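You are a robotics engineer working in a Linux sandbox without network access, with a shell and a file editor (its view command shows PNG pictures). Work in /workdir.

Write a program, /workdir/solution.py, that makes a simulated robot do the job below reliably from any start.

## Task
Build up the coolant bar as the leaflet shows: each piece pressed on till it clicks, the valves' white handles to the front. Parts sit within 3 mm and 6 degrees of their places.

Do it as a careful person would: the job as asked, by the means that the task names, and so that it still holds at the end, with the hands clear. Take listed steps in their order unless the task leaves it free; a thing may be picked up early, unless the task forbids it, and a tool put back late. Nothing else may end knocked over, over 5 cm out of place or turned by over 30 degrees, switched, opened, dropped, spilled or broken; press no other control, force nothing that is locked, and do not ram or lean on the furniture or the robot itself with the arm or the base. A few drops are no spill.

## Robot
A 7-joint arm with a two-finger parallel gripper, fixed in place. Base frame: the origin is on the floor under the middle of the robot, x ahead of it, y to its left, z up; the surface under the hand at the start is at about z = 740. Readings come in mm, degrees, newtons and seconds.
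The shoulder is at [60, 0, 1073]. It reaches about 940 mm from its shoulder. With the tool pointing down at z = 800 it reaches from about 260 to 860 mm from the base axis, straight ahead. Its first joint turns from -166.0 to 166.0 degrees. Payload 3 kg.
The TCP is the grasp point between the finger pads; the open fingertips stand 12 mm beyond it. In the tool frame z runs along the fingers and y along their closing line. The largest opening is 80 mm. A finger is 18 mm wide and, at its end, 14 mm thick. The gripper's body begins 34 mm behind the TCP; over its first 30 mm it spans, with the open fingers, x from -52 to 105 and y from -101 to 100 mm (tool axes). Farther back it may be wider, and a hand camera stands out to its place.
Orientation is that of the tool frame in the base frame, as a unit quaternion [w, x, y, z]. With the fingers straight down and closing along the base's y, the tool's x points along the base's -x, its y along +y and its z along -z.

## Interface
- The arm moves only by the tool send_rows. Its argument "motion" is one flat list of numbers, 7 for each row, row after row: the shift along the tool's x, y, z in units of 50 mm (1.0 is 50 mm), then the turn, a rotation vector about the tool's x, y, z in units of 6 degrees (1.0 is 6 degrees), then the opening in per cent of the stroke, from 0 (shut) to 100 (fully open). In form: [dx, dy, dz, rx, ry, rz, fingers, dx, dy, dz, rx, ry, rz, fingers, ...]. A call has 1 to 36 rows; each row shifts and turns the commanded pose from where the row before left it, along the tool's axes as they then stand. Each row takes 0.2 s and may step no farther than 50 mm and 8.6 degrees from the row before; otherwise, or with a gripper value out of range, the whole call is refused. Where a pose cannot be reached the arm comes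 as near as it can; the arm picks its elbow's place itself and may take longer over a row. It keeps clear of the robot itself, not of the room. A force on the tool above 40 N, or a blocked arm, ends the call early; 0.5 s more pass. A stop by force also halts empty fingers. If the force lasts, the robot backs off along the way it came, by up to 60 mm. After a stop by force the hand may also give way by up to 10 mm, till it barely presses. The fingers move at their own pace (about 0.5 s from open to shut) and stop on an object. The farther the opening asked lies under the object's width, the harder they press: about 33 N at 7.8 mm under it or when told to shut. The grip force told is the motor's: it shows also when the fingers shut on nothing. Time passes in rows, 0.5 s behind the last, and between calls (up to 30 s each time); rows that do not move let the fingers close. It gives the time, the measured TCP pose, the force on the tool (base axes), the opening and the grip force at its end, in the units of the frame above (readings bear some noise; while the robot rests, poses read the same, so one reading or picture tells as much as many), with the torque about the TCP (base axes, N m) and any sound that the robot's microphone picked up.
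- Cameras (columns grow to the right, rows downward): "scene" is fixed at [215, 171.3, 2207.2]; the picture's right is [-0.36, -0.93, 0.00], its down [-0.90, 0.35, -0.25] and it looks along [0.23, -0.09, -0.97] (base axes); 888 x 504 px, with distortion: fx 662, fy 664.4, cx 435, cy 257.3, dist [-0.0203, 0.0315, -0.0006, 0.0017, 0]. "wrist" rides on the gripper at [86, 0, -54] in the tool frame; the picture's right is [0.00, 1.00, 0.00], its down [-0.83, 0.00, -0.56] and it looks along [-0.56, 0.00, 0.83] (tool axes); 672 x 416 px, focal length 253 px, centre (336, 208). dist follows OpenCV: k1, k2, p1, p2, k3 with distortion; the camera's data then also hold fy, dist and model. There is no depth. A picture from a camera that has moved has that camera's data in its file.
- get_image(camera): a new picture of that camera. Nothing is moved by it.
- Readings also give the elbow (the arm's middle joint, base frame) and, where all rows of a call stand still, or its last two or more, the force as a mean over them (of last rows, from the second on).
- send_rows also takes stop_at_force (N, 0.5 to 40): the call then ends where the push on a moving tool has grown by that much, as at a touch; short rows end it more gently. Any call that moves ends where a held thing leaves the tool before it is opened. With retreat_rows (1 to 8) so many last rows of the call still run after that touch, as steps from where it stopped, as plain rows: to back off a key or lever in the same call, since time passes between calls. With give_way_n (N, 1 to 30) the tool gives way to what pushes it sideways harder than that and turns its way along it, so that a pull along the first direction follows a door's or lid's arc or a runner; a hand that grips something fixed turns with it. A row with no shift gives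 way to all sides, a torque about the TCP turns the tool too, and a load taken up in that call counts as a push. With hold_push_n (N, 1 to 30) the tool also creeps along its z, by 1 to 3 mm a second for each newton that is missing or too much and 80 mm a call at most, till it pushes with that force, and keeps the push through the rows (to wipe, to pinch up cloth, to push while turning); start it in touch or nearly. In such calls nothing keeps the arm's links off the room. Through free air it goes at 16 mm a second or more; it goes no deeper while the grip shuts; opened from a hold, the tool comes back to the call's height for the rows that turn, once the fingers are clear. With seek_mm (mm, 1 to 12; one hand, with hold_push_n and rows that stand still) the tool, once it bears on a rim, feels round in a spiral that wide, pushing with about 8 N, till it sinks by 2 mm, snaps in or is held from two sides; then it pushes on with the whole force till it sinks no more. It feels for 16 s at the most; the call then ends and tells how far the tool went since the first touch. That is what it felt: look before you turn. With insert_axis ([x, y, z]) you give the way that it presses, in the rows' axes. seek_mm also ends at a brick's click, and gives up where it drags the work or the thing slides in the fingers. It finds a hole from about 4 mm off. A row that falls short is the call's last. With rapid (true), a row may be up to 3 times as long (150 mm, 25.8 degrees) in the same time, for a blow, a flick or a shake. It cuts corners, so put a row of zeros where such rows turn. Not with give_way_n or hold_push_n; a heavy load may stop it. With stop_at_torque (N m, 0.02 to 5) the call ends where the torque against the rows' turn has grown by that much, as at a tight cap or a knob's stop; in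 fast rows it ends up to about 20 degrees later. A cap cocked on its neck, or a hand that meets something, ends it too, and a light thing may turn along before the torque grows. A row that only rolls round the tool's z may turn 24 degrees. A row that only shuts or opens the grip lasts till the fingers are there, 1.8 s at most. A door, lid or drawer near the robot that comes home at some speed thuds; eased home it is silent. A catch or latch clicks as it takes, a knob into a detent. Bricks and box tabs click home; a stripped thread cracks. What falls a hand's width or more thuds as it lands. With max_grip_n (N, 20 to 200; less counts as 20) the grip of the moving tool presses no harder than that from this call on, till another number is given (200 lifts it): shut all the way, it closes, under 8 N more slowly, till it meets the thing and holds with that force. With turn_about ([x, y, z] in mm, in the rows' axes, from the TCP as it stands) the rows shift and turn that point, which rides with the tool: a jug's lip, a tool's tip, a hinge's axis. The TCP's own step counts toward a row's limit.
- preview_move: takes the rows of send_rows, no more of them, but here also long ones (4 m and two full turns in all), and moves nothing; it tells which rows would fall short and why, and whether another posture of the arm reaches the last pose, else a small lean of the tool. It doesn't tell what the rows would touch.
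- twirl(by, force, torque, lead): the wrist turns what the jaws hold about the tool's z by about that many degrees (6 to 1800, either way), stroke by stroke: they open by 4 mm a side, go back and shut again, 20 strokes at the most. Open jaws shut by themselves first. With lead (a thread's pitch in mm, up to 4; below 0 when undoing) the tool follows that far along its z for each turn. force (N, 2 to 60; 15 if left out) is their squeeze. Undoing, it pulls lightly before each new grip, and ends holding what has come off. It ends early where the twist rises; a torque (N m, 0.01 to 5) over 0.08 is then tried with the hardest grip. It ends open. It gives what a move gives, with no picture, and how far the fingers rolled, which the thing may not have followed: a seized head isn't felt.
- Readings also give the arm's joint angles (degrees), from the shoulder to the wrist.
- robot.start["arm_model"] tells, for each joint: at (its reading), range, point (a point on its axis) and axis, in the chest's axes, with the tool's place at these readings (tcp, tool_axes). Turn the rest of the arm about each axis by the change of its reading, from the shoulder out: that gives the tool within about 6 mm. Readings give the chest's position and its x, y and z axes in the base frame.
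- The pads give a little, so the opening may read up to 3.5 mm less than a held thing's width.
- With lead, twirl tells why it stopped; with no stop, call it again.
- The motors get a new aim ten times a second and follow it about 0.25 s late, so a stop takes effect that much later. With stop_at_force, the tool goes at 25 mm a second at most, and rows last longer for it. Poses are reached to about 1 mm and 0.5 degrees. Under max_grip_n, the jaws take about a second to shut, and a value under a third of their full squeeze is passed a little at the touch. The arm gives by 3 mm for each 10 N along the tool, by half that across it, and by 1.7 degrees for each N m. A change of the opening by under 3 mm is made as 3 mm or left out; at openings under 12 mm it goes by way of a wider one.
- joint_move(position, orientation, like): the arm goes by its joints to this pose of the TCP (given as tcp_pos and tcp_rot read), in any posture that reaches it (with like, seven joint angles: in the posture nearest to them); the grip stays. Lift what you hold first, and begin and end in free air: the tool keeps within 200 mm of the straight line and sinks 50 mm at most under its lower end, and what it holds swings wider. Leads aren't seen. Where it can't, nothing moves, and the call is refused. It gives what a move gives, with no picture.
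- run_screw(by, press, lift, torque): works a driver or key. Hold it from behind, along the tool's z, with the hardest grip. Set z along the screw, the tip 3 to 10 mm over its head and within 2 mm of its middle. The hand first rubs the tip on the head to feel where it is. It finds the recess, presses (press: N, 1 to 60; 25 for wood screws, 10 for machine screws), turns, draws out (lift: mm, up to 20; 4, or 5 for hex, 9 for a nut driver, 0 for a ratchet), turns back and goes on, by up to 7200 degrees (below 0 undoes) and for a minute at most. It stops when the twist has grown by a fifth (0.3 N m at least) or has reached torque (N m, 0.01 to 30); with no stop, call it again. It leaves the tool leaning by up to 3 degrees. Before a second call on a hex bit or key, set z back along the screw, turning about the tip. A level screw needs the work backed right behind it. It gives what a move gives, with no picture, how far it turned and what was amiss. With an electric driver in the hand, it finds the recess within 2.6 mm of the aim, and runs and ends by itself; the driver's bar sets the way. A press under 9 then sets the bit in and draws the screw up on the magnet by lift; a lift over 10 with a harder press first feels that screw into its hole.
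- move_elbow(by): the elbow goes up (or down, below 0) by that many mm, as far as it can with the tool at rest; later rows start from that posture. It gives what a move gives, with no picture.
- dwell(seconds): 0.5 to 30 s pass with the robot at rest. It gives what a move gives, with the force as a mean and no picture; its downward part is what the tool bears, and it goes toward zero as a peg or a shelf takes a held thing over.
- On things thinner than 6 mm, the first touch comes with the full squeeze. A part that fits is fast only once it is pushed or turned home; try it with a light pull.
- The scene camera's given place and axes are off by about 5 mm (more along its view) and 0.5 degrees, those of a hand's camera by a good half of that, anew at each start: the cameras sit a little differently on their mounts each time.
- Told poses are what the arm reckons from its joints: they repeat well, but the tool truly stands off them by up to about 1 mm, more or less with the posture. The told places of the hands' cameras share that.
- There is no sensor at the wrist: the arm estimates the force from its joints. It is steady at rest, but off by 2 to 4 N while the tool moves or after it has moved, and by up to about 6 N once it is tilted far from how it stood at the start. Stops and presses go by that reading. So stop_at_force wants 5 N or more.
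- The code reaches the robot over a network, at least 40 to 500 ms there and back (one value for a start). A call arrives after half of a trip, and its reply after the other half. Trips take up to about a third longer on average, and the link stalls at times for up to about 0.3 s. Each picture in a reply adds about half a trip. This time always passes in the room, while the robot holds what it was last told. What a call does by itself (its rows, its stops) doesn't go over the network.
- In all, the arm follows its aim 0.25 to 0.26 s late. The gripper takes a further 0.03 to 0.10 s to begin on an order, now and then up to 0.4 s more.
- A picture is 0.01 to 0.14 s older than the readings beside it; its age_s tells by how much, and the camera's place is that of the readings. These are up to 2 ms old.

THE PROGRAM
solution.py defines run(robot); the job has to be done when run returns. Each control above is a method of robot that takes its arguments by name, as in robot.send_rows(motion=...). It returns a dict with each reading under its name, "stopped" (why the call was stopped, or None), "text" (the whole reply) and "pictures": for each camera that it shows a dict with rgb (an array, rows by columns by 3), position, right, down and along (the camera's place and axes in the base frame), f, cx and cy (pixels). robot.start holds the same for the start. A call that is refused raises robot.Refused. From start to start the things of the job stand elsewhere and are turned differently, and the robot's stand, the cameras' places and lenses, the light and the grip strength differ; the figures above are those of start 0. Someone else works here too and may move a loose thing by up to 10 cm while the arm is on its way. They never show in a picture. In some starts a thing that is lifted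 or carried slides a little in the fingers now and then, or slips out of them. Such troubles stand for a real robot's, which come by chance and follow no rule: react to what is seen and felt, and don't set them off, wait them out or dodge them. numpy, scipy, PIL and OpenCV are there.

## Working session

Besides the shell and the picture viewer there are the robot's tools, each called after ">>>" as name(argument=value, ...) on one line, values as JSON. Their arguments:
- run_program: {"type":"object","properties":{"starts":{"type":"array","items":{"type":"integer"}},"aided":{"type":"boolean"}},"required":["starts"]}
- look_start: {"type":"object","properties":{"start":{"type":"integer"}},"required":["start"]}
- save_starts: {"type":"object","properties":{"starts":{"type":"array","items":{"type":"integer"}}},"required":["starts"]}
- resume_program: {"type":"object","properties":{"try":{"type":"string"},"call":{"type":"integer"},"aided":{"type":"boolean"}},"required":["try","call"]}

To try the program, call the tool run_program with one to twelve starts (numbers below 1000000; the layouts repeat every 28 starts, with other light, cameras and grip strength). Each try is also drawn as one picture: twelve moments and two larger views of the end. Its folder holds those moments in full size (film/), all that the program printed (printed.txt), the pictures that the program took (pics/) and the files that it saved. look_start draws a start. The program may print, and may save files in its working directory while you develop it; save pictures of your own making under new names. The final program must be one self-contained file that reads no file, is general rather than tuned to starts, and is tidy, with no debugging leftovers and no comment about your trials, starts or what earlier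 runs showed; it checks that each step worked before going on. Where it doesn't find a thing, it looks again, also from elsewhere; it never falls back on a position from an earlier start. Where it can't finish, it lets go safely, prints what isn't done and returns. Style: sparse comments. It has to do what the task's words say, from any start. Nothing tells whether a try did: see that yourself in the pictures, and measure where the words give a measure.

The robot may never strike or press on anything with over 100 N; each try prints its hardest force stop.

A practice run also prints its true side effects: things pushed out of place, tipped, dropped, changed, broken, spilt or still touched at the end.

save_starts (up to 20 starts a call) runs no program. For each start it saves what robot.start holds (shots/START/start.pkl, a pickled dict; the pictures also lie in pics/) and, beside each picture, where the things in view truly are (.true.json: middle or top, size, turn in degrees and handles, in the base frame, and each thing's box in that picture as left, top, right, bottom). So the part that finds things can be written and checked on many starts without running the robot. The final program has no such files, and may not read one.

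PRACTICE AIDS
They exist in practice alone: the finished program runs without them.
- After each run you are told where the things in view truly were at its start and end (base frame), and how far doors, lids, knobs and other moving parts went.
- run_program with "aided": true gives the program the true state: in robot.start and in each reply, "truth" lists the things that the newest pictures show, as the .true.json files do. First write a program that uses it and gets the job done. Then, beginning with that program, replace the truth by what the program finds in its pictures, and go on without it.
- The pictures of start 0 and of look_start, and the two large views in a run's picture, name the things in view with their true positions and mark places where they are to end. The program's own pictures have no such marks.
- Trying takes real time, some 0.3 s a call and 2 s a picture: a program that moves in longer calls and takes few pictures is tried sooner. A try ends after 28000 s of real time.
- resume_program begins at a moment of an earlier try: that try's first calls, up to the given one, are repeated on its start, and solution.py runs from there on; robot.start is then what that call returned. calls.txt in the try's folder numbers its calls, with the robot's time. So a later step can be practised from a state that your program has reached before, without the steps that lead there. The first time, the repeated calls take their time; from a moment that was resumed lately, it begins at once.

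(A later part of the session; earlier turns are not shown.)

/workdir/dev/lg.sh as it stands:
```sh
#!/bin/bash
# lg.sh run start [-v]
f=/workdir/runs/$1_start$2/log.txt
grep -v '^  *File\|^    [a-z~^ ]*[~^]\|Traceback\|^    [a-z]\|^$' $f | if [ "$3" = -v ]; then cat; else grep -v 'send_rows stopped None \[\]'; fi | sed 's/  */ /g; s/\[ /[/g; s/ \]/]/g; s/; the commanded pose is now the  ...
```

```bash
cd /workdir && cat src/a_base.py src/b_shapes.py src/f_arm.py
```

```text
"""Builds up the coolant bar: cap, valves, pipes and nozzles, in the leaflet's order.

Lengths are in mm and angles in degrees. A pose is a 4 x 4 matrix in the base frame.
"""
import copy
import itertools
from dataclasses import dataclass

import cv2
import numpy as np
from scipy import ndimage
from scipy.spatial.transform import Rotation

BENCH = 740.0
EX, EY, EZ = np.eye(3)


class Trouble(Exception):
    """A step did not work out."""


class Refusal(Trouble):
    """The robot would not make a move."""


# ---------------------------------------------------------------- geometry

def unit(v):
    v = np.asarray(v, float)
    return v / np.maximum(np.linalg.norm(v, axis=-1, keepdims=True), 1e-12)


def turn(axis, degrees):
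    angle = np.radians(np.asarray(degrees, float))
    return Rotation.from_rotvec(unit(axis) * angle[..., None]).as_matrix()


def pose(R=np.eye(3), p=(0, 0, 0)):
    R, p = np.asarray(R, float), np.asarray(p, float)
    T = np.zeros(np.broadcast_shapes(R.shape[:-2], p.shape[:-1]) + (4, 4))
    T[..., :3, :3], T[..., :3, 3], T[..., 3, 3] = R, p, 1
    return T


def inverse(T):
    R = np.swapaxes(T[..., :3, :3], -1, -2)
    return pose(R, -(R @ T[..., :3, 3:])[..., 0])


def apply(T, points):
    points = np.asarray(points, float)
    if points.ndim == 1:
        return T[..., :3, :3] @ points + T[..., :3, 3]
    return points @ np.swapaxes(T[..., :3, :3], -1, -2) + T[..., None, :3, 3]


def shifted(T, by):
    return pose(T[..., :3, :3], T[..., :3, 3] + by)


def turned(T, R, about):
    return pose(R, about - R @ about) @ T


def twist(x):
    """Pose from a shift and a rotation vector in degrees."""
    return pose(Rotation.from_rotvec(x[3:], degrees=True).as_matrix(), x[:3])


def rotvec(R):
    return Rotation.from_matrix(R).as_rotvec(degrees=True)


def apart(A, B):
    """Distance and angle between two poses."""
    return np.linalg.norm(A[:3, 3] - B[:3, 3]), np.linalg.norm(rotvec(A[:3, :3].T @ B[:3, :3]))


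def angle(a, b):
    return np.degrees(np.arccos(np.clip((unit(a) * unit(b)).sum(-1), -1, 1)))


def heading(v):
    return np.degrees(np.arctan2(v[..., 1], v[..., 0]))


def level(degrees):
    a = np.radians(np.asarray(degrees, float))
    return np.stack([np.cos(a), np.sin(a), 0 * a], -1)


def wrap(degrees):
    return (degrees + 180) % 360 - 180


def swing(a, b):
    """The smallest rotation that takes direction a to direction b."""
    return turn(np.cross(a, b) + 1e-9 * EX, angle(a, b))


def line(A, B, mm, degrees=6):
    """Poses from A (left out) to B, in even steps."""
    shift, rot = apart(A, B)
    t = np.linspace(0, 1, int(max(1, np.ceil(shift / mm), np.ceil(rot / degrees))) + 1)[1:, None]
    steps = Rotation.from_rotvec(t * rotvec(A[:3, :3].T @ B[:3, :3]), degrees=True).as_matrix()
    return pose(A[:3, :3] @ steps, A[:3, 3] + t * (B[:3, 3] - A[:3, 3]))


def corners(x, y, z):
    return np.array(list(itertools.product(x, y, z)), float)


# ---------------------------------------------------------------- kinematics

SHOULDER = np.array([60.0, 0.0, 1073.0])
JOINT_LOW = np.array([-164.0, -99, -164, 6, -164, -33, -209])
JOINT_HIGH = np.array([164.0, 99, 164, 174, 164, 179, 119])
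JOINT_SIGN = np.array([1, 1, 1, -1, 1, -1, 1])
JOINT_ZERO = np.array([0, 0, 0, 0, 0, 180, 45])
LINKS = [(0, 0, 0), (0, -90, 0), (0, 90, 316), (82.5, 90, 0), (-82.5, -90, 384), (0, 90, 0), (88, 90, 0)]
TOOL = pose(turn(EZ, 135), (0, 0, 207))


def link_frames(q):
    """Frames of the seven links, then of the tool, for joint readings q."""
    theta = np.radians(np.asarray(q, float) * JOINT_SIGN + JOINT_ZERO)
    T, frames = pose(p=SHOULDER), []
    for i, (a, alpha, d) in enumerate(LINKS):
        c, s = np.cos(theta[..., i]), np.sin(theta[..., i])
        ca, sa = np.cos(np.radians(alpha)), np.sin(np.radians(alpha))
        step = np.zeros(c.shape + (4, 4))
        step[..., 0, 0], step[..., 0, 1] = c, -s
        step[..., 1, 0], step[..., 1, 1], step[..., 1, 2] = s * ca, c * ca, -sa
        step[..., 2, 0], step[..., 2, 1], step[..., 2, 2] = s * sa, c * sa, ca
        step[..., :, 3] = a, -sa * d, ca * d, 1
        T = T @ step
        frames.append(T)
    return frames + [T @ TOOL]


def tool_pose(q):
    return link_frames(q)[-1]


def joint_room(q):
    return np.minimum(q - JOINT_LOW, JOINT_HIGH - q).min(-1)


def postures(T):
    """Joint readings that reach tool pose T, sampled along the last joint."""
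    T7 = T @ inverse(TOOL)
    q7 = np.radians(np.tile(np.arange(-160, 161, 2.0), 2))
    branch = np.repeat([1, -1], len(q7) // 2)
    x6 = np.cos(q7)[:, None] * T7[:3, 0] - np.sin(q7)[:, None] * T7[:3, 1]
    y6 = -T7[:3, 2]
    back = SHOULDER - (T7[:3, 3] - 88 * x6)
    upper, fore = np.hypot(316, 82.5), np.hypot(384, 82.5)
    with np.errstate(invalid="ignore"):
        q4 = np.arccos((upper ** 2 + fore ** 2 - (back ** 2).sum(1)) / (2 * upper * fore))
        q4 += np.arctan2(384, 82.5) + np.arctan2(316, 82.5) - 2 * np.pi
        across = 82.5 - 82.5 * np.cos(q4) - 316 * np.sin(q4)
        along = 82.5 * np.sin(q4) - 316 * np.cos(q4) - 384
        bx, by = (back * x6).sum(1), back @ y6
        q6 = np.arctan2(bx, by) + branch * np.arccos(along / np.hypot(bx, by))
    z5 = np.sin(q6)[:, None] * x6 + np.cos(q6)[:, None] * y6
    x5 = np.cos(q6)[:, None] * x6 - np.sin(q6)[:, None] * y6
    y5 = np.cross(z5, x5)
    q5 = np.arctan2(-(back * y5).sum(1) / across, (back * x5).sum(1) / across)
    x4 = np.cos(q5)[:, None] * x5 - np.sin(q5)[:, None] * y5
    x3 = np.cos(q4)[:, None] * x4 - np.sin(q4)[:, None] * z5
    z3 = np.sin(q4)[:, None] * x4 + np.cos(q4)[:, None] * z5
    y3 = np.cross(z3, x3)
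    found = []
    for s in (1, -1):
        q1, q2 = np.arctan2(s * z3[:, 1], s * z3[:, 0]), s * np.arccos(np.clip(z3[:, 2], -1, 1))
        q3 = np.arctan2(s * y3[:, 2], -s * x3[:, 2])
        found.append((np.degrees(np.c_[q1, q2, q3, q4, q5, q6, q7]) - JOINT_ZERO) * JOINT_SIGN)
    q = np.concatenate(found)
    q[:, 5] = wrap(q[:, 5])
    q = q[np.isfinite(q).all(1)]
    return q[joint_room(q) > 0]


def jacobian(frames):
    axes = np.stack([F[..., :3, 2] for F in frames[:7]], -2) * JOINT_SIGN[:, None]
    arms = frames[-1][..., None, :3, 3] - np.stack([F[..., :3, 3] for F in frames[:7]], -2)
    return np.swapaxes(np.concatenate([np.cross(axes, arms) / 300, axes], -1), -1, -2)


def stretch(tools):
    """Least distance from the shoulder to the wrist, for each tool pose."""
    x, y, z = np.moveaxis(apply(TOOL @ inverse(tools), SHOULDER), -1, 0)
    return np.hypot(np.hypot(x, y) - 88, z)


def strides(a, b):
    """Postures from a (left out) to b, close enough for the robot to keep to the line between them."""
    return np.linspace(a, b, int(np.ceil((np.abs(b - a) / (45, 40, 45, 45, 60, 60, 75)).max())) + 1)[1:]


def arched(a, b, rise):
    """Postures from a (left out) to b that lead the tool round the robot in an arch."""
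    t = np.linspace(0, 1, max(len(strides(a, b)), 2) + 2)[1:-1, None]
    ends = tool_pose(np.array([a, b]))[:, :3, 3]
    polar = np.c_[heading(ends), np.hypot(*ends[:, :2].T), ends[:, 2]]
    bearing, radius, height = (polar[0] + t * (polar[1] - polar[0])).T
    places = level(bearing) * radius[:, None] + (height[:, None] + rise * np.sin(np.pi * t) ** 0.3) * EZ
    Q = a + t * (b - a)
    for _ in range(12):
        frames = link_frames(Q)
        J, miss = jacobian(frames)[:, :3], (places - frames[-1][:, :3, 3])[..., None] / 300
        step = J.swapaxes(1, 2) @ np.linalg.solve(J @ J.swapaxes(1, 2) + 0.2 * np.eye(3), miss)
        Q = np.clip(Q + np.degrees(step[..., 0]), JOINT_LOW + 5, JOINT_HIGH - (5, 5, 5, 20, 5, 5, 5))
    return [*Q, b]


def follow(q, path):
    """Joint readings along a path of tool poses, or None where the arm would fall short."""
    track = []
    for T in path:
        before = q
        for _ in range(8):
            frames = link_frames(q)
            tool = frames[-1]
            miss = np.r_[(T - tool)[:3, 3] / 300, np.radians(rotvec(T[:3, :3] @ tool[:3, :3].T))]
            if np.abs(miss).max() < 1e-3:
                break
            J = jacobian(frames)
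            q = q + np.degrees(J.T @ np.linalg.solve(J @ J.T + 2e-4 * np.eye(6), miss))
        else:
            return None
        if joint_room(q) < 3 or q[3] < 36 or np.abs(q - before).max() > 25:
            return None
        track.append(q)
    return np.array(track)


# ---------------------------------------------------------------- shapes

UNSEEN, OTHER, WOOD, WHITE, BLACK, RED, GREEN, YELLOW, BLUE = range(9)


def lathe(*rings, sides=24):
    """Corners of a turned solid, from (height, radius) pairs."""
    return np.concatenate([level(np.arange(sides) * 360 / sides) * r + z * EZ for z, r in rings])


def block(x, y, *z):
    return corners((-x, x), (-y, y), z)


def blade(foot, tip, count=4):
    """Slices of a tapered blade, from its (half width, half thickness, height) at both ends."""
    sections = [block(*section) for section in np.linspace(foot, tip, count + 1)]
    return [np.r_[a, b] for a, b in zip(sections, sections[1:])]


class Shape:
    """Convex pieces, each a colour with its corners. Boxes and cylinders round them serve for clearances."""

    def __init__(self, pieces):
        self.pieces = pieces
        self.colour = pieces[0][0]
        self.colours = np.array([colour for colour, _ in pieces])
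        self.points = np.concatenate([V for _, V in pieces])
        ends = np.cumsum([len(V) for _, V in pieces])
        self.slices = [slice(a, b) for a, b in zip([0, *ends], ends)]
        low, high = (np.array([f(V, 0) for _, V in pieces]) for f in (np.min, np.max))
        self.centres, self.halves = (low + high) / 2, (high - low) / 2
        self.radii = self.halves[:, 0] * [len(V) > 16 for _, V in pieces]
        self.length = high[:, 2].max()
        self.middle = EZ * self.length / 2
        self.span = np.linalg.norm(self.points - self.middle, axis=1).max()

    def distances(self, points):
        """Signed distance of each point from each piece."""
        d = np.abs(points[..., None, :] - self.centres) - self.halves
        x, y, z = d[..., 0] + self.radii, d[..., 1] + self.radii, d[..., 2]
        side = np.hypot(np.maximum(x, 0), np.maximum(y, 0)) + np.minimum(np.maximum(x, y), 0) - self.radii
        return np.hypot(np.maximum(side, 0), np.maximum(z, 0)) + np.minimum(np.maximum(side, z), 0)


class Body:
    def __init__(self, shape, T):
        self.shape, self.T = shape, T

    @property
    def middle(self):
        return apply(self.T, self.shape.middle)

    def distance(self, points):
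        return self.shape.distances(apply(inverse(self.T), points)).min(-1)


# A part's origin is the mouth of its socket, and its z runs up the axis. A valve's handle is at -y.
SOCKET = lathe((0, 11.8), (2, 12.3), (5, 12.55), (8.5, 12.65), (12, 11.8), (15.7, 7.5))
BALL = lathe(*[(z, np.sqrt(9.3 ** 2 - z ** 2)) for z in (-7, -4.5, -2, 0, 2, 4.5, 6.6)])
SEAT, PERCH, PITCH = 5.2, 7.0, 21.5


def pipe(links):
    rises = [EZ * PITCH * i for i in range(links + 1)]
    pieces = [V + rise for rise in rises[:-1] for V in (SOCKET, lathe((15, 7.1), (22, 7.1)))]
    return Shape([(BLACK, V) for V in pieces + [BALL + rises[-1] + EZ * SEAT]])


def valve(colour):
    body = [SOCKET, lathe((8, 11.2), (38, 11.2), (39, 10.6)), lathe((36, 7.1), (44, 7.1)), BALL + EZ * (44.8 + SEAT)]
    stem = apply(pose(turn(EX, 90), 27.6 * EZ), lathe((10.5, 5), (16.5, 5), sides=8))
    handle = [corners((-3.1, 3.1), (-28.4, -16.5), (16.5, 38.8)), stem]
    return Shape([(colour, V) for V in body] + [(WHITE, V) for V in handle])


def nozzle(*pieces):
    return Shape([(BLUE, V) for V in (SOCKET * (1.025, 1.025, 1),) + pieces])


PARTS = {
    "cap": Shape([(BLACK, SOCKET), (BLACK, lathe((10, 10.1), (22.7, 10.1), (23.7, 9)))]),
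    "red valve": valve(RED), "green valve": valve(GREEN), "yellow valve": valve(YELLOW),
    "long pipe": pipe(6), "medium pipe": pipe(4), "short pipe": pipe(2),
    "jet": nozzle(*[lathe((z, 12.5 - z / 5), (z + 6, 11.3 - z / 5)) for z in range(14, 50, 6)]),
    "fan": nozzle(*blade((9.1, 4, 14), (21.6, 3.5, 42.5)), block(21.7, 3.5, 42.5, 46)),
    "rose": nozzle(lathe((14, 7.1), (23.1, 10.8)), lathe((23.1, 10.8), (29.4, 16.7), (37.8, 16.7))),
}

# The bar's origin is on the bench under its middle; x runs to the right and y to the back.
PORTS = {RED: -97.5, BLACK: -32.5, GREEN: 32.5, YELLOW: 97.5}
PORT_HEIGHT = 50.5
NUT = lathe((39.8, 15), (45.5, 15), sides=6) @ turn(EZ, 30)
BAR = Shape([(OTHER, block(123, 19, 0, 40)), (OTHER, block(141, 13, 0, 6)),
             (OTHER, corners((-9, 9), (19, 46), (11, 29)))]
            + [(colour, NUT + EX * x) for colour, x in PORTS.items()]
            + [(BLACK, V + EX * x) for x in PORTS.values()
               for V in (BALL + EZ * (PORT_HEIGHT + SEAT), lathe((46, 7.1), (50, 7.1)))])


def board(half, columns):
    pegs = [lathe((12, 8), (23, 8)) + (x, y, 0) for x in columns for y in (-40, 40)]
    return Shape([(WHITE, V) for V in [block(half, 74.8, 0, 12)] + pegs])


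BOARDS = {"pipe board": board(99.8, (-65, 0, 65)), "valve board": board(69.8, (-38, 38))}

CAMERA = pose(np.array([[0, 1, 0], [-0.8267, 0, -0.5627], [-0.5627, 0, 0.8267]]).T, (86, 0, -54))


def fingers(width):
    """Convex pieces of both fingers, in the tool's frame."""
    tip = corners((-9, 9), (0, 14), (-6, 12.5))
    shank = np.r_[corners((-9, 9), (4, 17), (-4,)), corners((-10.5, 10.5), (12, 27), (-24, -36))]
    root = corners((-10.5, 10.5), (0, 27), (-25, -36))
    return [(V + EY * width / 2) * (1, side, 1) for side in (1, -1) for V in (tip, shank, root)]


# ---------------------------------------------------------------- moving

class Arm:
    """The latest readings, and the pose that the robot has been told to hold: its aim."""

    def __init__(self, robot):
        self.robot, self.opening, self.clicked = robot, 80.0, False
        self.read(robot.start)
        self.aim = self.T

    def read(self, reply):
        w, x, y, z = reply["tcp_rot"]
        self.T = pose(Rotation.from_quat([x, y, z, w]).as_matrix(), reply["tcp_pos"])
        self.q, self.force, self.width = np.array(reply["joint angles"]), np.array(reply["force"]), reply["width"]
        heard = " ".join(row for row in reply.get("text", "").splitlines() if row.startswith("heard"))
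        if "snap" in heard or "pop" in heard:
            self.clicked = heard.rfind("snap") > heard.rfind("pop")
        self.stopped = reply.get("stopped")
        if self.stopped:
            self.aim = self.T

    def call(self, control, aim, **arguments):
        try:
            reply = getattr(self.robot, control)(**arguments)
        except self.robot.Refused as refusal:
            raise Refusal(f"a move was refused: {refusal}")
        self.aim = aim
        self.read(reply)
        if self.stopped and "stop_at_force" not in arguments:
            raise Trouble(f"a move was stopped: {self.stopped}")

    def send(self, path, **options):
        """Leads the aim along these poses."""
        for first in range(0, len(path), 36):
            part = path[first:first + 36]
            steps = inverse(np.concatenate([self.aim[None], part[:-1]])) @ part
            rows = np.column_stack([steps[:, :3, 3] / 50, rotvec(steps[:, :3, :3]) / 6,
                                    np.full(len(part), min(self.opening / 0.8, 100))])
            self.call("send_rows", part[-1], motion=rows.ravel().tolist(), **options)
            if self.stopped:
                return

    def aim_for(self, T):
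        return pose(T[:3, :3] @ self.T[:3, :3].T @ self.aim[:3, :3], T[:3, 3] + self.aim[:3, 3] - self.T[:3, 3])

    def toward(self, T, mm=20, **options):
        """Goes straight toward T, by so many mm a row. Returns False if the arm falls short."""
        self.send(line(self.aim, self.aim_for(T), mm, min(mm, 6)), **options)
        if self.stopped or apart(self.T, T)[0] < 8:
            return True
        self.aim = self.T
        return False

    def move(self, T, mm=20, **options):
        if not self.toward(T, mm, **options):
            raise Trouble("the arm fell short")

    def settle(self, T, mm=12):
        for _ in range(3):
            self.move(T, mm)
            shift, rot = apart(self.T, T)
            if shift < 0.45 and rot < 0.35:
                break

    def grip(self, opening):
        if opening != self.opening:
            self.opening = opening
            self.send(np.array([self.aim] * 2))

    def travel(self, route):
        for goal in route:
            for q in strides(self.q, goal):
                T = tool_pose(q)
                x, y, z, w = Rotation.from_matrix(T[:3, :3]).as_quat().tolist()
                self.call("joint_move", T, position=T[:3, 3].tolist(), orientation=[w, x, y, z], like=q.tolist())
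        self.call("dwell", self.aim, seconds=0.5)

    def touch(self):
        """Comes down onto something just below, until it bears a few newtons. Returns whether it does."""
        idle = self.force[2]
        for _ in range(9):
            self.send(shifted(self.aim, -EZ)[None])
            if self.force[2] - idle > 5:
                return True
        return False

    def press(self, home):
        """Pushes straight down toward a tool pose until there is a click, then takes the load off.

        It gives up early if the part bears on top of the ball instead of going over it.
        """
        free_aim, idle = self.aim_for(home), self.force[2]
        lead, height = np.zeros(6), self.T[2, 3] - home[2, 3]
        self.clicked = False
        while not self.clicked:
            push, above = self.force[2] - idle, self.T[2, 3] - home[2, 3]
            if push > (8 if above > 8.8 else 33) or above < -5 or height < -30:
                break
            height -= 2.5 if push < 10 else 1.5
            lead += 0.7 * np.r_[(home - self.T)[:2, 3], 0, rotvec(home[:3, :3] @ self.T[:3, :3].T)]
            lead = np.clip(lead, -0.6 - 0.15 * max(push, 0), 0.6 + 0.15 * max(push, 0))
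            aim = pose(twist(lead)[:3, :3] @ free_aim[:3, :3], free_aim[:3, 3] + lead[:3] + height * EZ)
            self.send(line(self.aim, aim, 1.3))
        rest = self.T[2, 3] - home[2, 3] + 0.03 * (self.force[2] - idle)
        self.send(line(self.aim, shifted(free_aim, rest * EZ), 3))
        return self.clicked
```

```bash
cd /workdir && cat src/e_plan.py
```

```text
# ---------------------------------------------------------------- planning

def lattice(x, y, z, step):
    """Points over the faces of a box."""
    P = corners(*[np.linspace(a, b, int(np.ceil((b - a) / step)) + 1) for a, b in (x, y, z)])
    return P[((P == P.min(0)) | (P == P.max(0))).any(1)]


def spheres(radius, *points):
    P = np.concatenate(points)
    return np.column_stack([P, np.full(len(P), radius)])


def carried(T, balls):
    centres = apply(T, balls[..., :3])
    return np.concatenate([centres, np.broadcast_to(balls[..., 3:], centres.shape[:-1] + (1,))], -1)


def girth(z):
    """Points round a finger's shank, at some height in the tool's frame."""
    half, inner, outer = (np.interp(z, (-26, -24, -4), ends) for ends in ((10.5, 10.5, 9), (1, 12, 4), (27, 27, 17)))
    P = lattice((-half, half), (inner, outer), (z, z), 4.5 if z > -25 else 7)
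    return P[(np.abs(P[:, 0]) == half) | (P[:, 1] == outer) | (z < -25)]


FINGER = spheres(0, lattice((-9, 9), (0, 14), (-6, 12.5), 4.7), *map(girth, (-4, -8, -12, -16, -20, -24, -27, -34)))
PALM = np.concatenate([
    spheres(4, lattice((-14.5, 14.5), (-28, 28), (-37, -37), 7.5), lattice((-51, -28), (-15, 15), (-90, -47), 12),
            apply(CAMERA, lattice((-11, 11), (-11, 11), (-22, -2), 11))),
    spheres(9, corners((-10, 0, 10), np.r_[-87:-30:11, 32:88:11], (-41,)), np.linspace((25, 0, -98), (92, 0, -70), 7)),
    spheres(24, corners((0,), np.linspace(-82, 82, 13), (-62,))),
    spheres(40, corners((0,), np.linspace(-74, 74, 7), (-92, -130))),
    spheres(56, corners((0,), (0,), (-150, -190, -230, -270)))])
HAND = np.concatenate([FINGER, FINGER * (1, -1, 1, 1), PALM])
SPREAD = np.outer(np.repeat([0.5, -0.5, 0], [len(FINGER), len(FINGER), len(PALM)]), (0, 1, 0, 0))
ARM = {2: spheres(65, [(82, 0, 0), (0, 0, -80)]), 3: spheres(65, [(-80, 95, 0)]),
       4: np.r_[spheres(62, [(0, 50, 0), (0, 0, -220)]), spheres(48, [(0, 55, -175), (0, 80, -125), (0, 80, -70)])],
       5: spheres(62, [(0, 0, 0), (80, 30, 0), (80, -10, 0)])}
DOWN = np.diag([-1.0, 1.0, -1.0])
FAR, NEAR, LIFT = 115.0, 55.0, 60.0


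def hand(opening):
    return HAND + np.multiply.outer(opening, SPREAD)


def hull(shape):
    """Spheres that cover a part."""
    return np.column_stack([shape.centres, np.linalg.norm(shape.halves, axis=1)])


def backed(T, mm):
    return shifted(T, -np.asarray(mm, float)[..., None] * T[..., :3, 2])


def camera_at(position, bearing, pitch):
    """Tool pose whose camera looks along a bearing, and downward by pitch."""
    R = turn(EZ, bearing) @ turn(EY, pitch - 55.8) @ DOWN
    return pose(R, position - R @ CAMERA[:3, 3])


def vantage(point, bearing, pitch, distance):
    return camera_at(point - distance * turn(EZ, bearing) @ turn(EY, pitch) @ EX, bearing, pitch)


def seats(name):
    """Where a part can be gripped: the height on its axis, the width there, the spins that fit, and a cost."""
    length = PARTS[name].length
    ball = (length - 6.6, 18.6, None, 0.8)
    more = {"cap": [(10.5, 25.3, None, 0.5), (20.5, 20.2, None, 2)], "rose": [(33.5, 33.4, None, 0)],
            "jet": [(10.5, 25.3, None, 0.5), (29, 16.6, None, 4)], "fan": [(34, 7.6, (0, 180), 0)],
            "valve": [(28, 22.4, np.r_[60:121:15, 240:301:15], 0), ball],
            "pipe": [(6.5 + rise, 25.3, None, rise / 150) for rise in np.arange(PITCH, length - 25, PITCH)] + [ball]}
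    return [(6.5, 25.3, None, 0)] + more[kind(name)]


def strain(Q, T):
    """How awkward postures are: near a stop, twisted or nearly singular."""
    rest = np.array([heading(T[:3, 3]), 0, 0, 110, 0, 70, -45])
    stops = ((2 * Q - JOINT_LOW - JOINT_HIGH) / (JOINT_HIGH - JOINT_LOW)) ** 10
    comfort = ((Q - rest) / 100) ** 2 * (0.4, 0.1, 0.4, 0.1, 0.2, 0.1, 0.05)
    weakest = np.linalg.svd(jacobian(link_frames(Q)), compute_uv=False)[:, -1]
    return (2 * stops + comfort).sum(1) + (0.12 / weakest) ** 2


def slant(rows, width):
    """Cost of tool poses, given by their third rows, for leaning; infinite where the hand would meet the bench."""
    tilt, cant = np.degrees(np.arccos(np.clip(-rows[:, 2], -1, 1))), np.degrees(np.arcsin(np.clip(rows[:, 1], -1, 1)))
    costs = 0.7 * (tilt / 45) ** 2 + (tilt / 90) ** 6 + (cant / 20) ** 2
    costs[(tilt > 100) | (np.abs(cant) > 38)] = np.inf
    able, balls = np.flatnonzero(np.isfinite(costs)), hand(width)
    lowest = (rows[able, :3] @ balls[:, :3].T - balls[:, 3]).min(1) + rows[able, 3]
    costs[able[lowest < BENCH + 0.8]] = np.inf
    return costs


def overreach(tools):
    return np.where(stretch(tools) < 717, np.maximum(stretch(tools) - 680, 0) / 16, np.inf)


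def tightness(room):
    return np.where(room > 0.8, 2.5 * np.exp(-room / 2.5), np.inf)


@dataclass
class Stance:
    """A tool pose at a part, with the postures backed off from it and lifted from it."""
    T: np.ndarray
    back: np.ndarray
    up: np.ndarray
    cost: float


@dataclass
class Plan:
    """How to take a part (grip is the tool's pose in the part's frame) and where to bring it."""
    grip: np.ndarray
    width: float
    opening: float
    start: Stance
    end: Stance
    cost: float


class Planner:
    def __init__(self, scene, arm):
        self.scene, self.arm, self.random, self.refused = scene, arm, np.random.default_rng(0), []

    def room(self, balls, bodies, cap=12.0, floor=BENCH):
        """Least gap between sets of spheres and their surroundings, up to a cap."""
        P, r = balls[..., :3].reshape(-1, 3), balls[..., 3].ravel()
        column = np.hypot(P[:, 0] - SHOULDER[0], P[:, 1]) - 130 + 3 * np.maximum(P[:, 2] - SHOULDER[2] - 70, 0)
        gap = np.minimum(P[:, 2] - floor, column)
        for distance, top, face in self.scene.heaps:
            low = np.flatnonzero(P[:, 2] - r < top + cap)
            away = np.maximum(distance[self.scene.cell(P[low])], P[low, 2] - top)
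            gap[low] = np.minimum(gap[low], away if face is None else np.maximum(away, P[low] @ face[:3] + face[3]))
        centre = (P.min(0) + P.max(0)) / 2
        extent = np.linalg.norm(P.max(0) - centre) + r.max() + cap
        for body in bodies:
            if np.linalg.norm(body.middle - centre) < extent + body.shape.span:
                X = apply(body.T, body.shape.points)
                near = np.flatnonzero(P[:, 2] - r < X[:, 2].max() + cap)
                outside = np.maximum(X.min(0) - P[near], P[near] - X.max(0)).max(1)
                near = near[outside < r[near] + cap]
                gap[near] = np.minimum(gap[near], body.distance(P[near]))
        return np.minimum((gap - r).reshape(balls.shape[:-1]).min(-1), cap)

    def arm_room(self, Q, bodies):
        frames = link_frames(Q)
        return self.room(np.concatenate([carried(frames[i], balls) for i, balls in ARM.items()], -2), bodies, 60)

    def posture(self, T, paths, bodies):
        """The easiest posture at T from which the arm can follow these paths: its cost, itself and the paths' ends."""
        Q = postures(T)
        if len(Q):
            room = self.arm_room(Q, bodies)
            costs = strain(Q, T) + 2 * np.exp(-room.clip(0) / 15) + 0.15 * (((Q - self.arm.q) / 100) ** 2).sum(1)
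            costs += sum(3.0 * (np.abs(Q - q).max(1) < 20) for q in self.refused)
            costs[room < 10] = np.inf
            for i in np.argsort(costs)[:13:4]:
                if costs[i] < 14:
                    tracks = [follow(Q[i], path) for path in paths]
                    if all(t is not None and self.arm_room(t, bodies).min() > 10 for t in tracks):
                        return costs[i], Q[i], [track[-1] for track in tracks]
        return None

    def stance(self, T, width, opening, part, bodies, onward=None):
        """Checks that the hand can come to T, leave it upward or backward, and go on to another pose."""
        backs, ups = line(T, backed(T, FAR), 12), line(T, shifted(T, LIFT * EZ), 12)
        paths = [backs[1::2], ups] if onward is None else [backs[1::2], line(T, onward, 10, 8)]
        room = min(self.room(carried(backs, hand(opening)), bodies + [part]).min(),
                   self.room(carried(paths[1], hand(width)), bodies).min())
        found = room > 0.8 and self.posture(T, paths, bodies + [part])
        if not found:
            return None
        return Stance(T, *found[2], found[0] + 0.5 * tightness(room))

    def holds(self, name, goals):
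        """Ways to hold a part where it is, each as cost, tool pose, grip, width and opening."""
        body, bodies, found = self.scene.things[name], self.scene.others(name), []
        lies = np.unique(np.array([T[2] for _, T in goals]).round(2), axis=0)
        fees = [min(c for c, T in goals if np.abs(T[2] - lie).max() < 0.011) for lie in lies]
        step = 7.5 if np.linalg.norm(body.middle - SHOULDER) < 915 else 3.75
        for height, width, spins, cost in seats(name):
            if spins is None:
                spins = heading(body.T[2, :2]) + np.arange(0, 360, 2 * step if abs(body.T[2, 2]) > 0.7 else step)
            spin, lean, depth = corners(spins, np.arange(-180, 180, step), (3, 6, 8.5)).T
            grips = backed(pose(turn(EZ, spin) @ turn(EY, lean) @ DOWN, height * EZ), depth)
            tools = body.T @ grips
            grips = grips if keyed(name) else pose(turn(EZ, -spin)) @ grips
            costs = cost + 0.7 * ((depth - 3) / 5.5) ** 2 + np.interp(lean, (0, 40, 110, 130), (0, 1.5, 1.5, 0))
            costs += slant(tools[:, 2], width) + overreach(tools)
            keep = np.flatnonzero(np.isfinite(costs))
            costs[keep] += np.min([fee + slant(lie @ grips[keep], width) for fee, lie in zip(fees, lies)], 0)
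            keep = np.flatnonzero(np.isfinite(costs))
            _, first, same = np.unique(grips[keep].round(2).reshape(-1, 16), axis=0, return_index=True,
                                       return_inverse=True)
            own = np.array([body.shape.distances(balls[:, :3]).min(1) - balls[:, 3]
                            for balls in carried(grips[keep[first]], hand(width))]).reshape(len(first), len(HAND))
            pads, palm = own[:, :-len(PALM)].min(1), own[:, -len(PALM):].min(1)
            costs[keep] += np.where(pads > -0.9, tightness(palm), np.inf)[same.ravel()]
            keep = np.flatnonzero(np.isfinite(costs))
            for batch in (keep[i:i + 150] for i in range(0, len(keep), 150)):
                for gap, extra in ((5.5, 0), (2.8, 0.8)):
                    room = self.room(carried(tools[batch], hand(width + 2 * gap)), bodies, 9)
                    found += [(c, tools[i], grips[i], width, width + 2 * gap)
                              for c, i in zip(costs[batch] + extra + tightness(room), batch) if np.isfinite(c)]
        return found

    def landing(self, name, grip, width, opening, goals):
        """The best of these (cost, pose) goals for a part in the hand."""
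        bodies = self.scene.others(name)
        places = np.array([T for _, T in goals])
        costs = np.array([c for c, _ in goals]) + slant((places @ grip)[:, 2], width) + overreach(places @ grip)
        able = np.flatnonzero(np.isfinite(costs))
        if len(able):
            costs[able] += tightness(self.room(carried(places[able] @ grip, hand(opening)), bodies)) - costs.min()
        best = None
        for i in np.argsort(costs):
            if costs[i] + 0.8 > (best.cost if best else 30):
                break
            stance = self.stance(places[i] @ grip, width, opening, Body(PARTS[name], places[i]), bodies)
            if stance:
                stance.cost += costs[i]
                best = stance if best is None or stance.cost < best.cost else best
        return best

    def parking(self, name, grip=None):
        """Goals on a free stretch of the bench, from which a part is easy to take. For one in hand, any will do."""
        scene, goals = self.scene, []
        aside = np.abs(wrap(heading(scene.grid) - heading(scene.things["bar"].middle)))
        merit = np.minimum(scene.space(name), 110) - 0.3 * (np.abs(np.linalg.norm(scene.grid, axis=-1) - 520) + aside)
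        for _ in range(2):
            spot = scene.grid.reshape(-1, 3)[merit.argmax()]
            merit[np.linalg.norm(scene.grid - spot, axis=-1) < 130] = -np.inf
            for R in resting(name):
                if R[2, 2] > 0.9 and PARTS[name].length < 110:
                    goals += [(0, laid(PARTS[name], turn(EZ, yaw), spot, BENCH)) for yaw in range(0, 360, 30)]
                elif abs(R[2, 2]) < 0.9:
                    cost = 2 + 3 * (angle(R[:, 2], -spot) / 90) ** 2
                    for flip in (0,) if kind(name) == "valve" else (0, 180):
                        goals.append((cost, laid(PARTS[name], R @ turn(EZ, flip), spot, BENCH)))
            for yaw in range(0, 360, 30) if grip is not None else ():
                T = laid(PARTS[name], turn(EZ, yaw) @ DOWN @ grip[:3, :3].T, spot, BENCH)
                goals.append((12, shifted(T, max(BENCH + 16 - (T @ grip)[2, 3], 0) * EZ)))
        return goals

    def plan(self, name, goals=None, nudge=None, like=None, shun=()):
        """A way to bring a part to one of the goals, or, with nudge, to move it by that much without lifting it."""
        part, bodies = self.scene.things[name], self.scene.others(name)
        holds = self.holds(name, goals or [(0, nudge @ part.T)])
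        if not holds:
            return None
        tools, costs = np.array([h[1] for h in holds]), np.array([h[0] for h in holds])

        def alike(T, mm, degrees):
            return ((np.linalg.norm(tools[:, :3, 3] - T[:3, 3], axis=1) < mm)
                    & (angle(tools[:, :3, 2], T[:3, 2]) < degrees) & (angle(tools[:, :3, 0], T[:3, 0]) < degrees))

        if like is not None:
            costs -= 2.0 * alike(like, 12, 12)
        for T in shun:
            costs += 3.0 * alike(T, 15, 25)
        best, landings, done, budget = None, {}, np.zeros(len(holds), bool), 600
        for i in np.argsort(costs):
            _, T, grip, width, opening = holds[i]
            key = (grip.round(2).tobytes(), opening)
            if budget < 0 or best and costs[i] + 1.5 > best.cost:
                break
            if done[i] or landings.get(key, True) is None:
                continue
            start = end = self.stance(T, width, opening, part, bodies, None if nudge is None else nudge @ T)
            budget -= 1
            if start and nudge is None:
                if key not in landings:
                    landings[key] = self.landing(name, grip, width, opening, goals)
                    budget -= 8
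                end = landings[key]
            if start and end:
                cost = costs[i] + start.cost + (end.cost if nudge is None else 0)
                if best is None or cost < best.cost:
                    best = Plan(grip, width, opening, start, end, cost)
                done |= alike(T, 12, 10)
                budget -= 50
        return best

    def slides(self, name, reach):
        """Shifts that bring a part into the open, the best first. One that lies is only slid along its axis."""
        part, bodies = self.scene.things[name], self.scene.others(name)
        steps, yaw = np.arange(5, reach + 1, 5.0), heading(part.T[:3, 2])
        upright = abs(part.T[2, 2]) > 0.7
        shifts = steps[:, None] * level(yaw + (np.arange(0, 360, 30) if upright else np.r_[0, 7, -7, 180, 187, 173]))[:, None]
        room = self.room(carried(shifted(part.T, shifts), spheres(0, PROBES[name][0])), bodies, 2, -np.inf)
        free = np.cumprod(room > np.minimum(room[:, :1].max(), 1.5) - 1, 1)
        way, step = np.nonzero(free * (steps % 15 == 0) * (steps > 15))
        shifts, ease = shifts[way, step], np.full(len(way), -8.0)
        for (height, width, spins, _), across in itertools.product(seats(name), range(0, 360, 45 if upright else 180)):
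            if spins is None and len(way):
                tools = pose(turn(EZ, yaw + across) @ DOWN, apply(part.T, height * EZ) + 4 * EZ + shifts)
                ease = np.maximum(ease, self.room(carried(tools, hand(width + 8)), bodies, 18, -np.inf))
        space = self.scene.space(name)[self.scene.cell(part.middle + shifts)]
        merit = ease + 0.1 * np.minimum(space, 60) - 0.03 * steps[step] - 2 * (way % 3 > 0) * (not upright)
        merit -= 0.1 * np.maximum(np.linalg.norm(part.middle + shifts - SHOULDER, axis=1) - 850, 0)
        return shifts[np.argsort(-merit)]

    def pushers(self, name, way, on_top):
        """Ways to set a fingertip behind an edge of a part, or on its crest, each as cost, tool pose and opening."""
        part, bodies, found = self.scene.things[name], self.scene.others(name), []
        X, side = apply(part.T, part.shape.points), np.cross(EZ, way)
        along, crest = X @ way, X[X[:, 2].argmax()]
        spots = [(0, crest + 6 * way)] if on_top else []
        for height in () if on_top else np.arange(X[:, 2].min() + 2.5, crest[2] - 3.5, 3)[:8]:
            front = along[X[:, 2] > height - 1.5].min() - 3
            if along[X[:, 2] > height + 3].min() < front + 13:
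                spots.append(((height - BENCH) / 12, front * way + (part.middle @ side) * side + height * EZ))
        yaw, roll, pitch = corners(range(0, 360, 90), (0, 15, -15, 30, -30), (0, 20, -20)).T
        R = turn(way, roll) @ turn(side, pitch) @ turn(EZ, heading(way) + yaw) @ DOWN
        for (cost, spot), opening in itertools.product(spots, (0, 80)):
            ends = np.sign(R[:, :, 1] @ -way)[:, None, None] * corners((-9, 9), (opening / 2 or -14, opening / 2 + 14), (0,))
            tips = (ends + 12.5 * EZ) @ R.swapaxes(1, 2)
            lead = np.outer((tips @ way).max(1), way) + np.outer((tips @ side).mean(1), side)
            tools = pose(R, spot - lead - np.outer(tips[..., 2].min(1), EZ))
            room = self.room(carried(tools, hand(opening)), bodies + [part] * (not on_top))
            costs = cost + (np.abs(roll) + np.abs(pitch)) / 20 + tightness(room) + overreach(tools)
            found += [(c, T, opening) for c, T, y in zip(costs, tools, yaw) if c < np.inf and (y % 180 or not opening)]
        return sorted(found, key=lambda pusher: pusher[0])

    def shove(self, name, on_top):
        """A way to slide a part into the open with a fingertip."""
        part, bodies, pushers, budget = self.scene.things[name], self.scene.others(name), {}, 150
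        for shift in self.slides(name, 45 if on_top else 160):
            key, found = round(heading(shift)), []
            if key not in pushers:
                pushers[key] = self.pushers(name, unit(shift), on_top)
            for cost, T, opening in pushers[key][:60]:
                onward = shifted(T, shift)
                if budget > 0 and len(found) < 6 and self.room(carried(line(T, onward, 10), hand(opening)), bodies).min() > 1.5:
                    start = self.stance(shifted(T, 3 * on_top * EZ), opening, opening, part, bodies, onward)
                    end = start and self.stance(onward, opening, opening, self.scene.things["bar"], bodies)
                    budget -= 1
                    if end:
                        found.append(Plan(inverse(part.T) @ T, 0, opening, start, end, cost + start.cost + end.cost))
            if found:
                return min(found, key=lambda plan: plan.cost)
        return None

    def route(self, start, goal, balls, bodies, leeway=0):
        """Postures that lead from one posture to another, clear of everything. With leeway they go higher."""
        def rooms(Q):
            tools = tool_pose(Q)
            return np.minimum(self.room(carried(tools, balls), bodies, 30), self.arm_room(Q, bodies)), tools[:, :3, 3]

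        ends, places = rooms(np.array([start, goal]))

        def clear(a, b):
            room, at = rooms(np.linspace(a, b, int(np.abs(b - a).max() / 2) + 2))
            needed = (ends - 2 + 0.12 * np.linalg.norm(at[:, None] - places, axis=-1)).min(1)
            return (room > np.minimum(needed, 26)).all()

        def raised(q, effort):
            T = tool_pose(q)
            rise = 55 * EZ - self.random.uniform(0, 45) * level(heading(T[:3, 3]) + self.random.normal(0, 50))
            track = follow(q, line(T, shifted(T, effort * rise), 40))
            if track is not None:
                return track[-1]
            change = effort * (np.array([0, -9, 0, 4, 0, 0, 0]) + self.random.normal(0, 2, 7))
            return np.clip(q + change, JOINT_LOW + 5, JOINT_HIGH - 5)

        if not leeway and len(strides(start, goal)) < 3 and clear(start, goal):
            return [goal]
        for rise in (20, 60, 110, 170, 240) if leeway < 2 else ():
            stops = arched(start, goal, rise + 90 * leeway)
            if all(map(clear, [start] + stops, stops)):
                return stops
        firsts, lasts = [[start]], [[goal]]
        for effort in np.minimum(np.arange(1, 20, 0.5), 5):
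            for mine, theirs in ((firsts, lasts), (lasts, firsts)):
                branch = mine[self.random.integers(len(mine)) if effort > 3 else 0]
                via = raised(branch[-1], effort * self.random.uniform(0.5, 1.2))
                if clear(branch[-1], via):
                    mine.append(branch + [via])
                    for other in theirs[:1] + theirs[1:][-2:]:
                        if clear(via, other[-1]):
                            stops = mine[-1] + other[::-1]
                            return (stops if mine is firsts else stops[::-1])[1:]
        raise Trouble("no clear way for the arm")
```

```bash
cd /workdir && dev/lg.sh 019 14 -v | sed -n '/c581 fit_stack/,/c651 fit_stack/p' | cut -c1-260 | head -120
```

```text
 1001 c581 fit_stack -> v97 n1 sh[75 68 8] shift[-0.3 0. 0.] gre top[0. 0.1] lean[0. 0.1] yaw-2 r0.4 m0.5 err [0.2 0.1 0.2] tilt 0.1/0 yaw -1 | sho top[-0.2 -0.5] lean[-0.3 -0.7] r-0.3 m0.2 err [-0.3 -0.6 -0.2] tilt 0.8/0 | fan top[-0.4 -1.] lean[-0.3 -0.8] ya
 1006 c584 true_up 6
 1022 c595 fit_stack -> v99 n2 sh[81 91 86] shift[0.1 0.2 0.5] 
 1022 c595 fit_stack -> v99 n2 sh[82 93 85] shift[0.1 0.2 0.4] 
 1022 c595 fit_stack -> v99 n2 sh[75 93 86] shift[0.1 0.2 0.4] gre top[-0.1 -0.1] lean[-0.2 -0.1] yaw-2 r0.0 m0.6 err [0.1 0.2 -0.2] tilt 0.2/0 yaw -1 | sho top[-0.1 -0.1] lean[0.1 -0.] r-0.5 m0.1 err [-0.2 -0.5 -0.8] tilt 0.1/0 | fan top[0.7 2.9] lean[1.2 4.9
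 1022 c595 trim fan
 1022 c595 plan -> fan c0.9(0.8,0.8) lean0 z37 w8/19 tilt5 3s
 1037 c601 anchor -> [-0.2 0.4 1.3]
 1043 c605 close_on -> w 8.5 F [1.4 0.6 -0.1]
 1045 c607 fit_stack -> v101 n1 sh[84 85 83] shift[-0.2 0.1 -0.3] gre top[-0.6 -0.7] lean[-0.7 -0.9] yaw-2 r0.1 m0.7 err [-0.3 0.1 -0.3] tilt 1.2/1 yaw -1 | sho top[-1.6 -1.6] lean[-1.4 -1.2] r-0.2 m0.9 err [-0.7 0.4 -0.4] tilt 1.8/1 | fan top[0.8 -0.8] lean[4
 1047 c609 fit_stack -> v102 n1 sh[92 91 82] shift[-0.3 0.4 -0.2] gre top[-0.3 0.3] lean[-0.4 0.4] yaw-2 r0.1 m0.7 err [-0.9 0.3 -1.1] tilt 0.5/1 yaw -1 | sho top[-0.6 0.6] lean[-0.3 0.4] r-0.1 m0.4 err [-1.1 0.1 -0.3] tilt 0.5/1 | fan top[-0.1 1.1] lean[0.9 0
 1049 c611 fit_stack -> v103 n1 sh[94 94 84] shift[0.1 0.2 -0.5] gre top[-0.1 -0.2] lean[-0.1 -0.3] yaw-2 r0.1 m0.6 err [-1. 0.1 -0.1] tilt 0.3/1 yaw -1 | sho top[-0.3 -0.3] lean[-0.3 -0.1] r-0.2 m0.2 err [-1.4 0.4 -0.4] tilt 0.3/1 | fan top[-0.1 -0.3] lean[0.
 1068 c623 fit_stack -> v105 n2 sh[77 92 88] shift[-0. 0.2 0.1] 
 1068 c623 fit_stack -> v105 n2 sh[79 94 88] shift[-0. 0.2 0.] 
 1068 c623 fit_stack -> v105 n2 sh[78 94 88] shift[-0. 0.2 -0.] gre top[0.9 0.2] lean[1.2 0.2] yaw-1 r-0.1 m0.4 err [-0.3 -0.3 -1.2] tilt 1.2/1 yaw -1 | sho top[1.8 0.1] lean[1.2 -0.] r-0.3 m0.8 err [0. -0.4 -0.6] tilt 1.2/1 | fan top[-1.1 -1.] lean[-4.9 -1.9]
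 1068 c623 trim fan
 1068 c623 plan -> fan c0.4(0.3,0.3) lean0 z37 w8/19 tilt5 3s
 1079 c628 anchor -> [-0.2 0. 0.9]
 1086 c633 close_on -> w 8.5 F [-0.3 0.5 1.2]
 1088 c635 fit_stack -> v107 n1 sh[0 28 73] shift[0. 0.4 0.8] gre top[0. 0.] lean[0.1 0.] yaw-1 r-0.1 m0.3 err [-0.7 -0. -1.3] tilt 0.1/0 yaw -1 | sho top[-0.7 0.4] lean[-1. 0.5] r-0.1 m0.3 err [-0.2 -0.1 -0.4] tilt 1.1/0 | fan top[1. 1.4] lean[3. 1.8] yaw-174
 1090 c637 fit_stack -> v108 n1 sh[93 89 87] shift[-0. 0.3 0.1] gre top[-0.1 -0.4] lean[-0.1 -0.5] yaw-1 r-0.0 m0.3 err [0.1 -0.1 -0.3] tilt 0.5/1 yaw 1 | sho top[1. -0.6] lean[1.4 -0.3] r-0.1 m0.4 err [-0.1 -0.2 -1.4] tilt 1.4/1 | fan top[-2.4 0.4] lean[-5.5 
 1092 c639 fit_stack -> v109 n1 sh[85 84 89] shift[-0. 0.2 -0.4] gre top[-0.1 -0.3] lean[-0.1 -0.3] yaw-1 r0.0 m0.3 err [0.2 -0.1 -1.2] tilt 0.4/0 yaw 1 | sho top[1.1 -0.5] lean[1.6 -0.3] r-0.1 m0.5 err [0.1 -0.2 -1.4] tilt 1.7/0 | fan top[-0.6 -0.8] lean[-2.9
 1112 c651 fit_stack -> v111 n2 sh[88 90 88] shift[-0.3 0.2 -0.1] 
```

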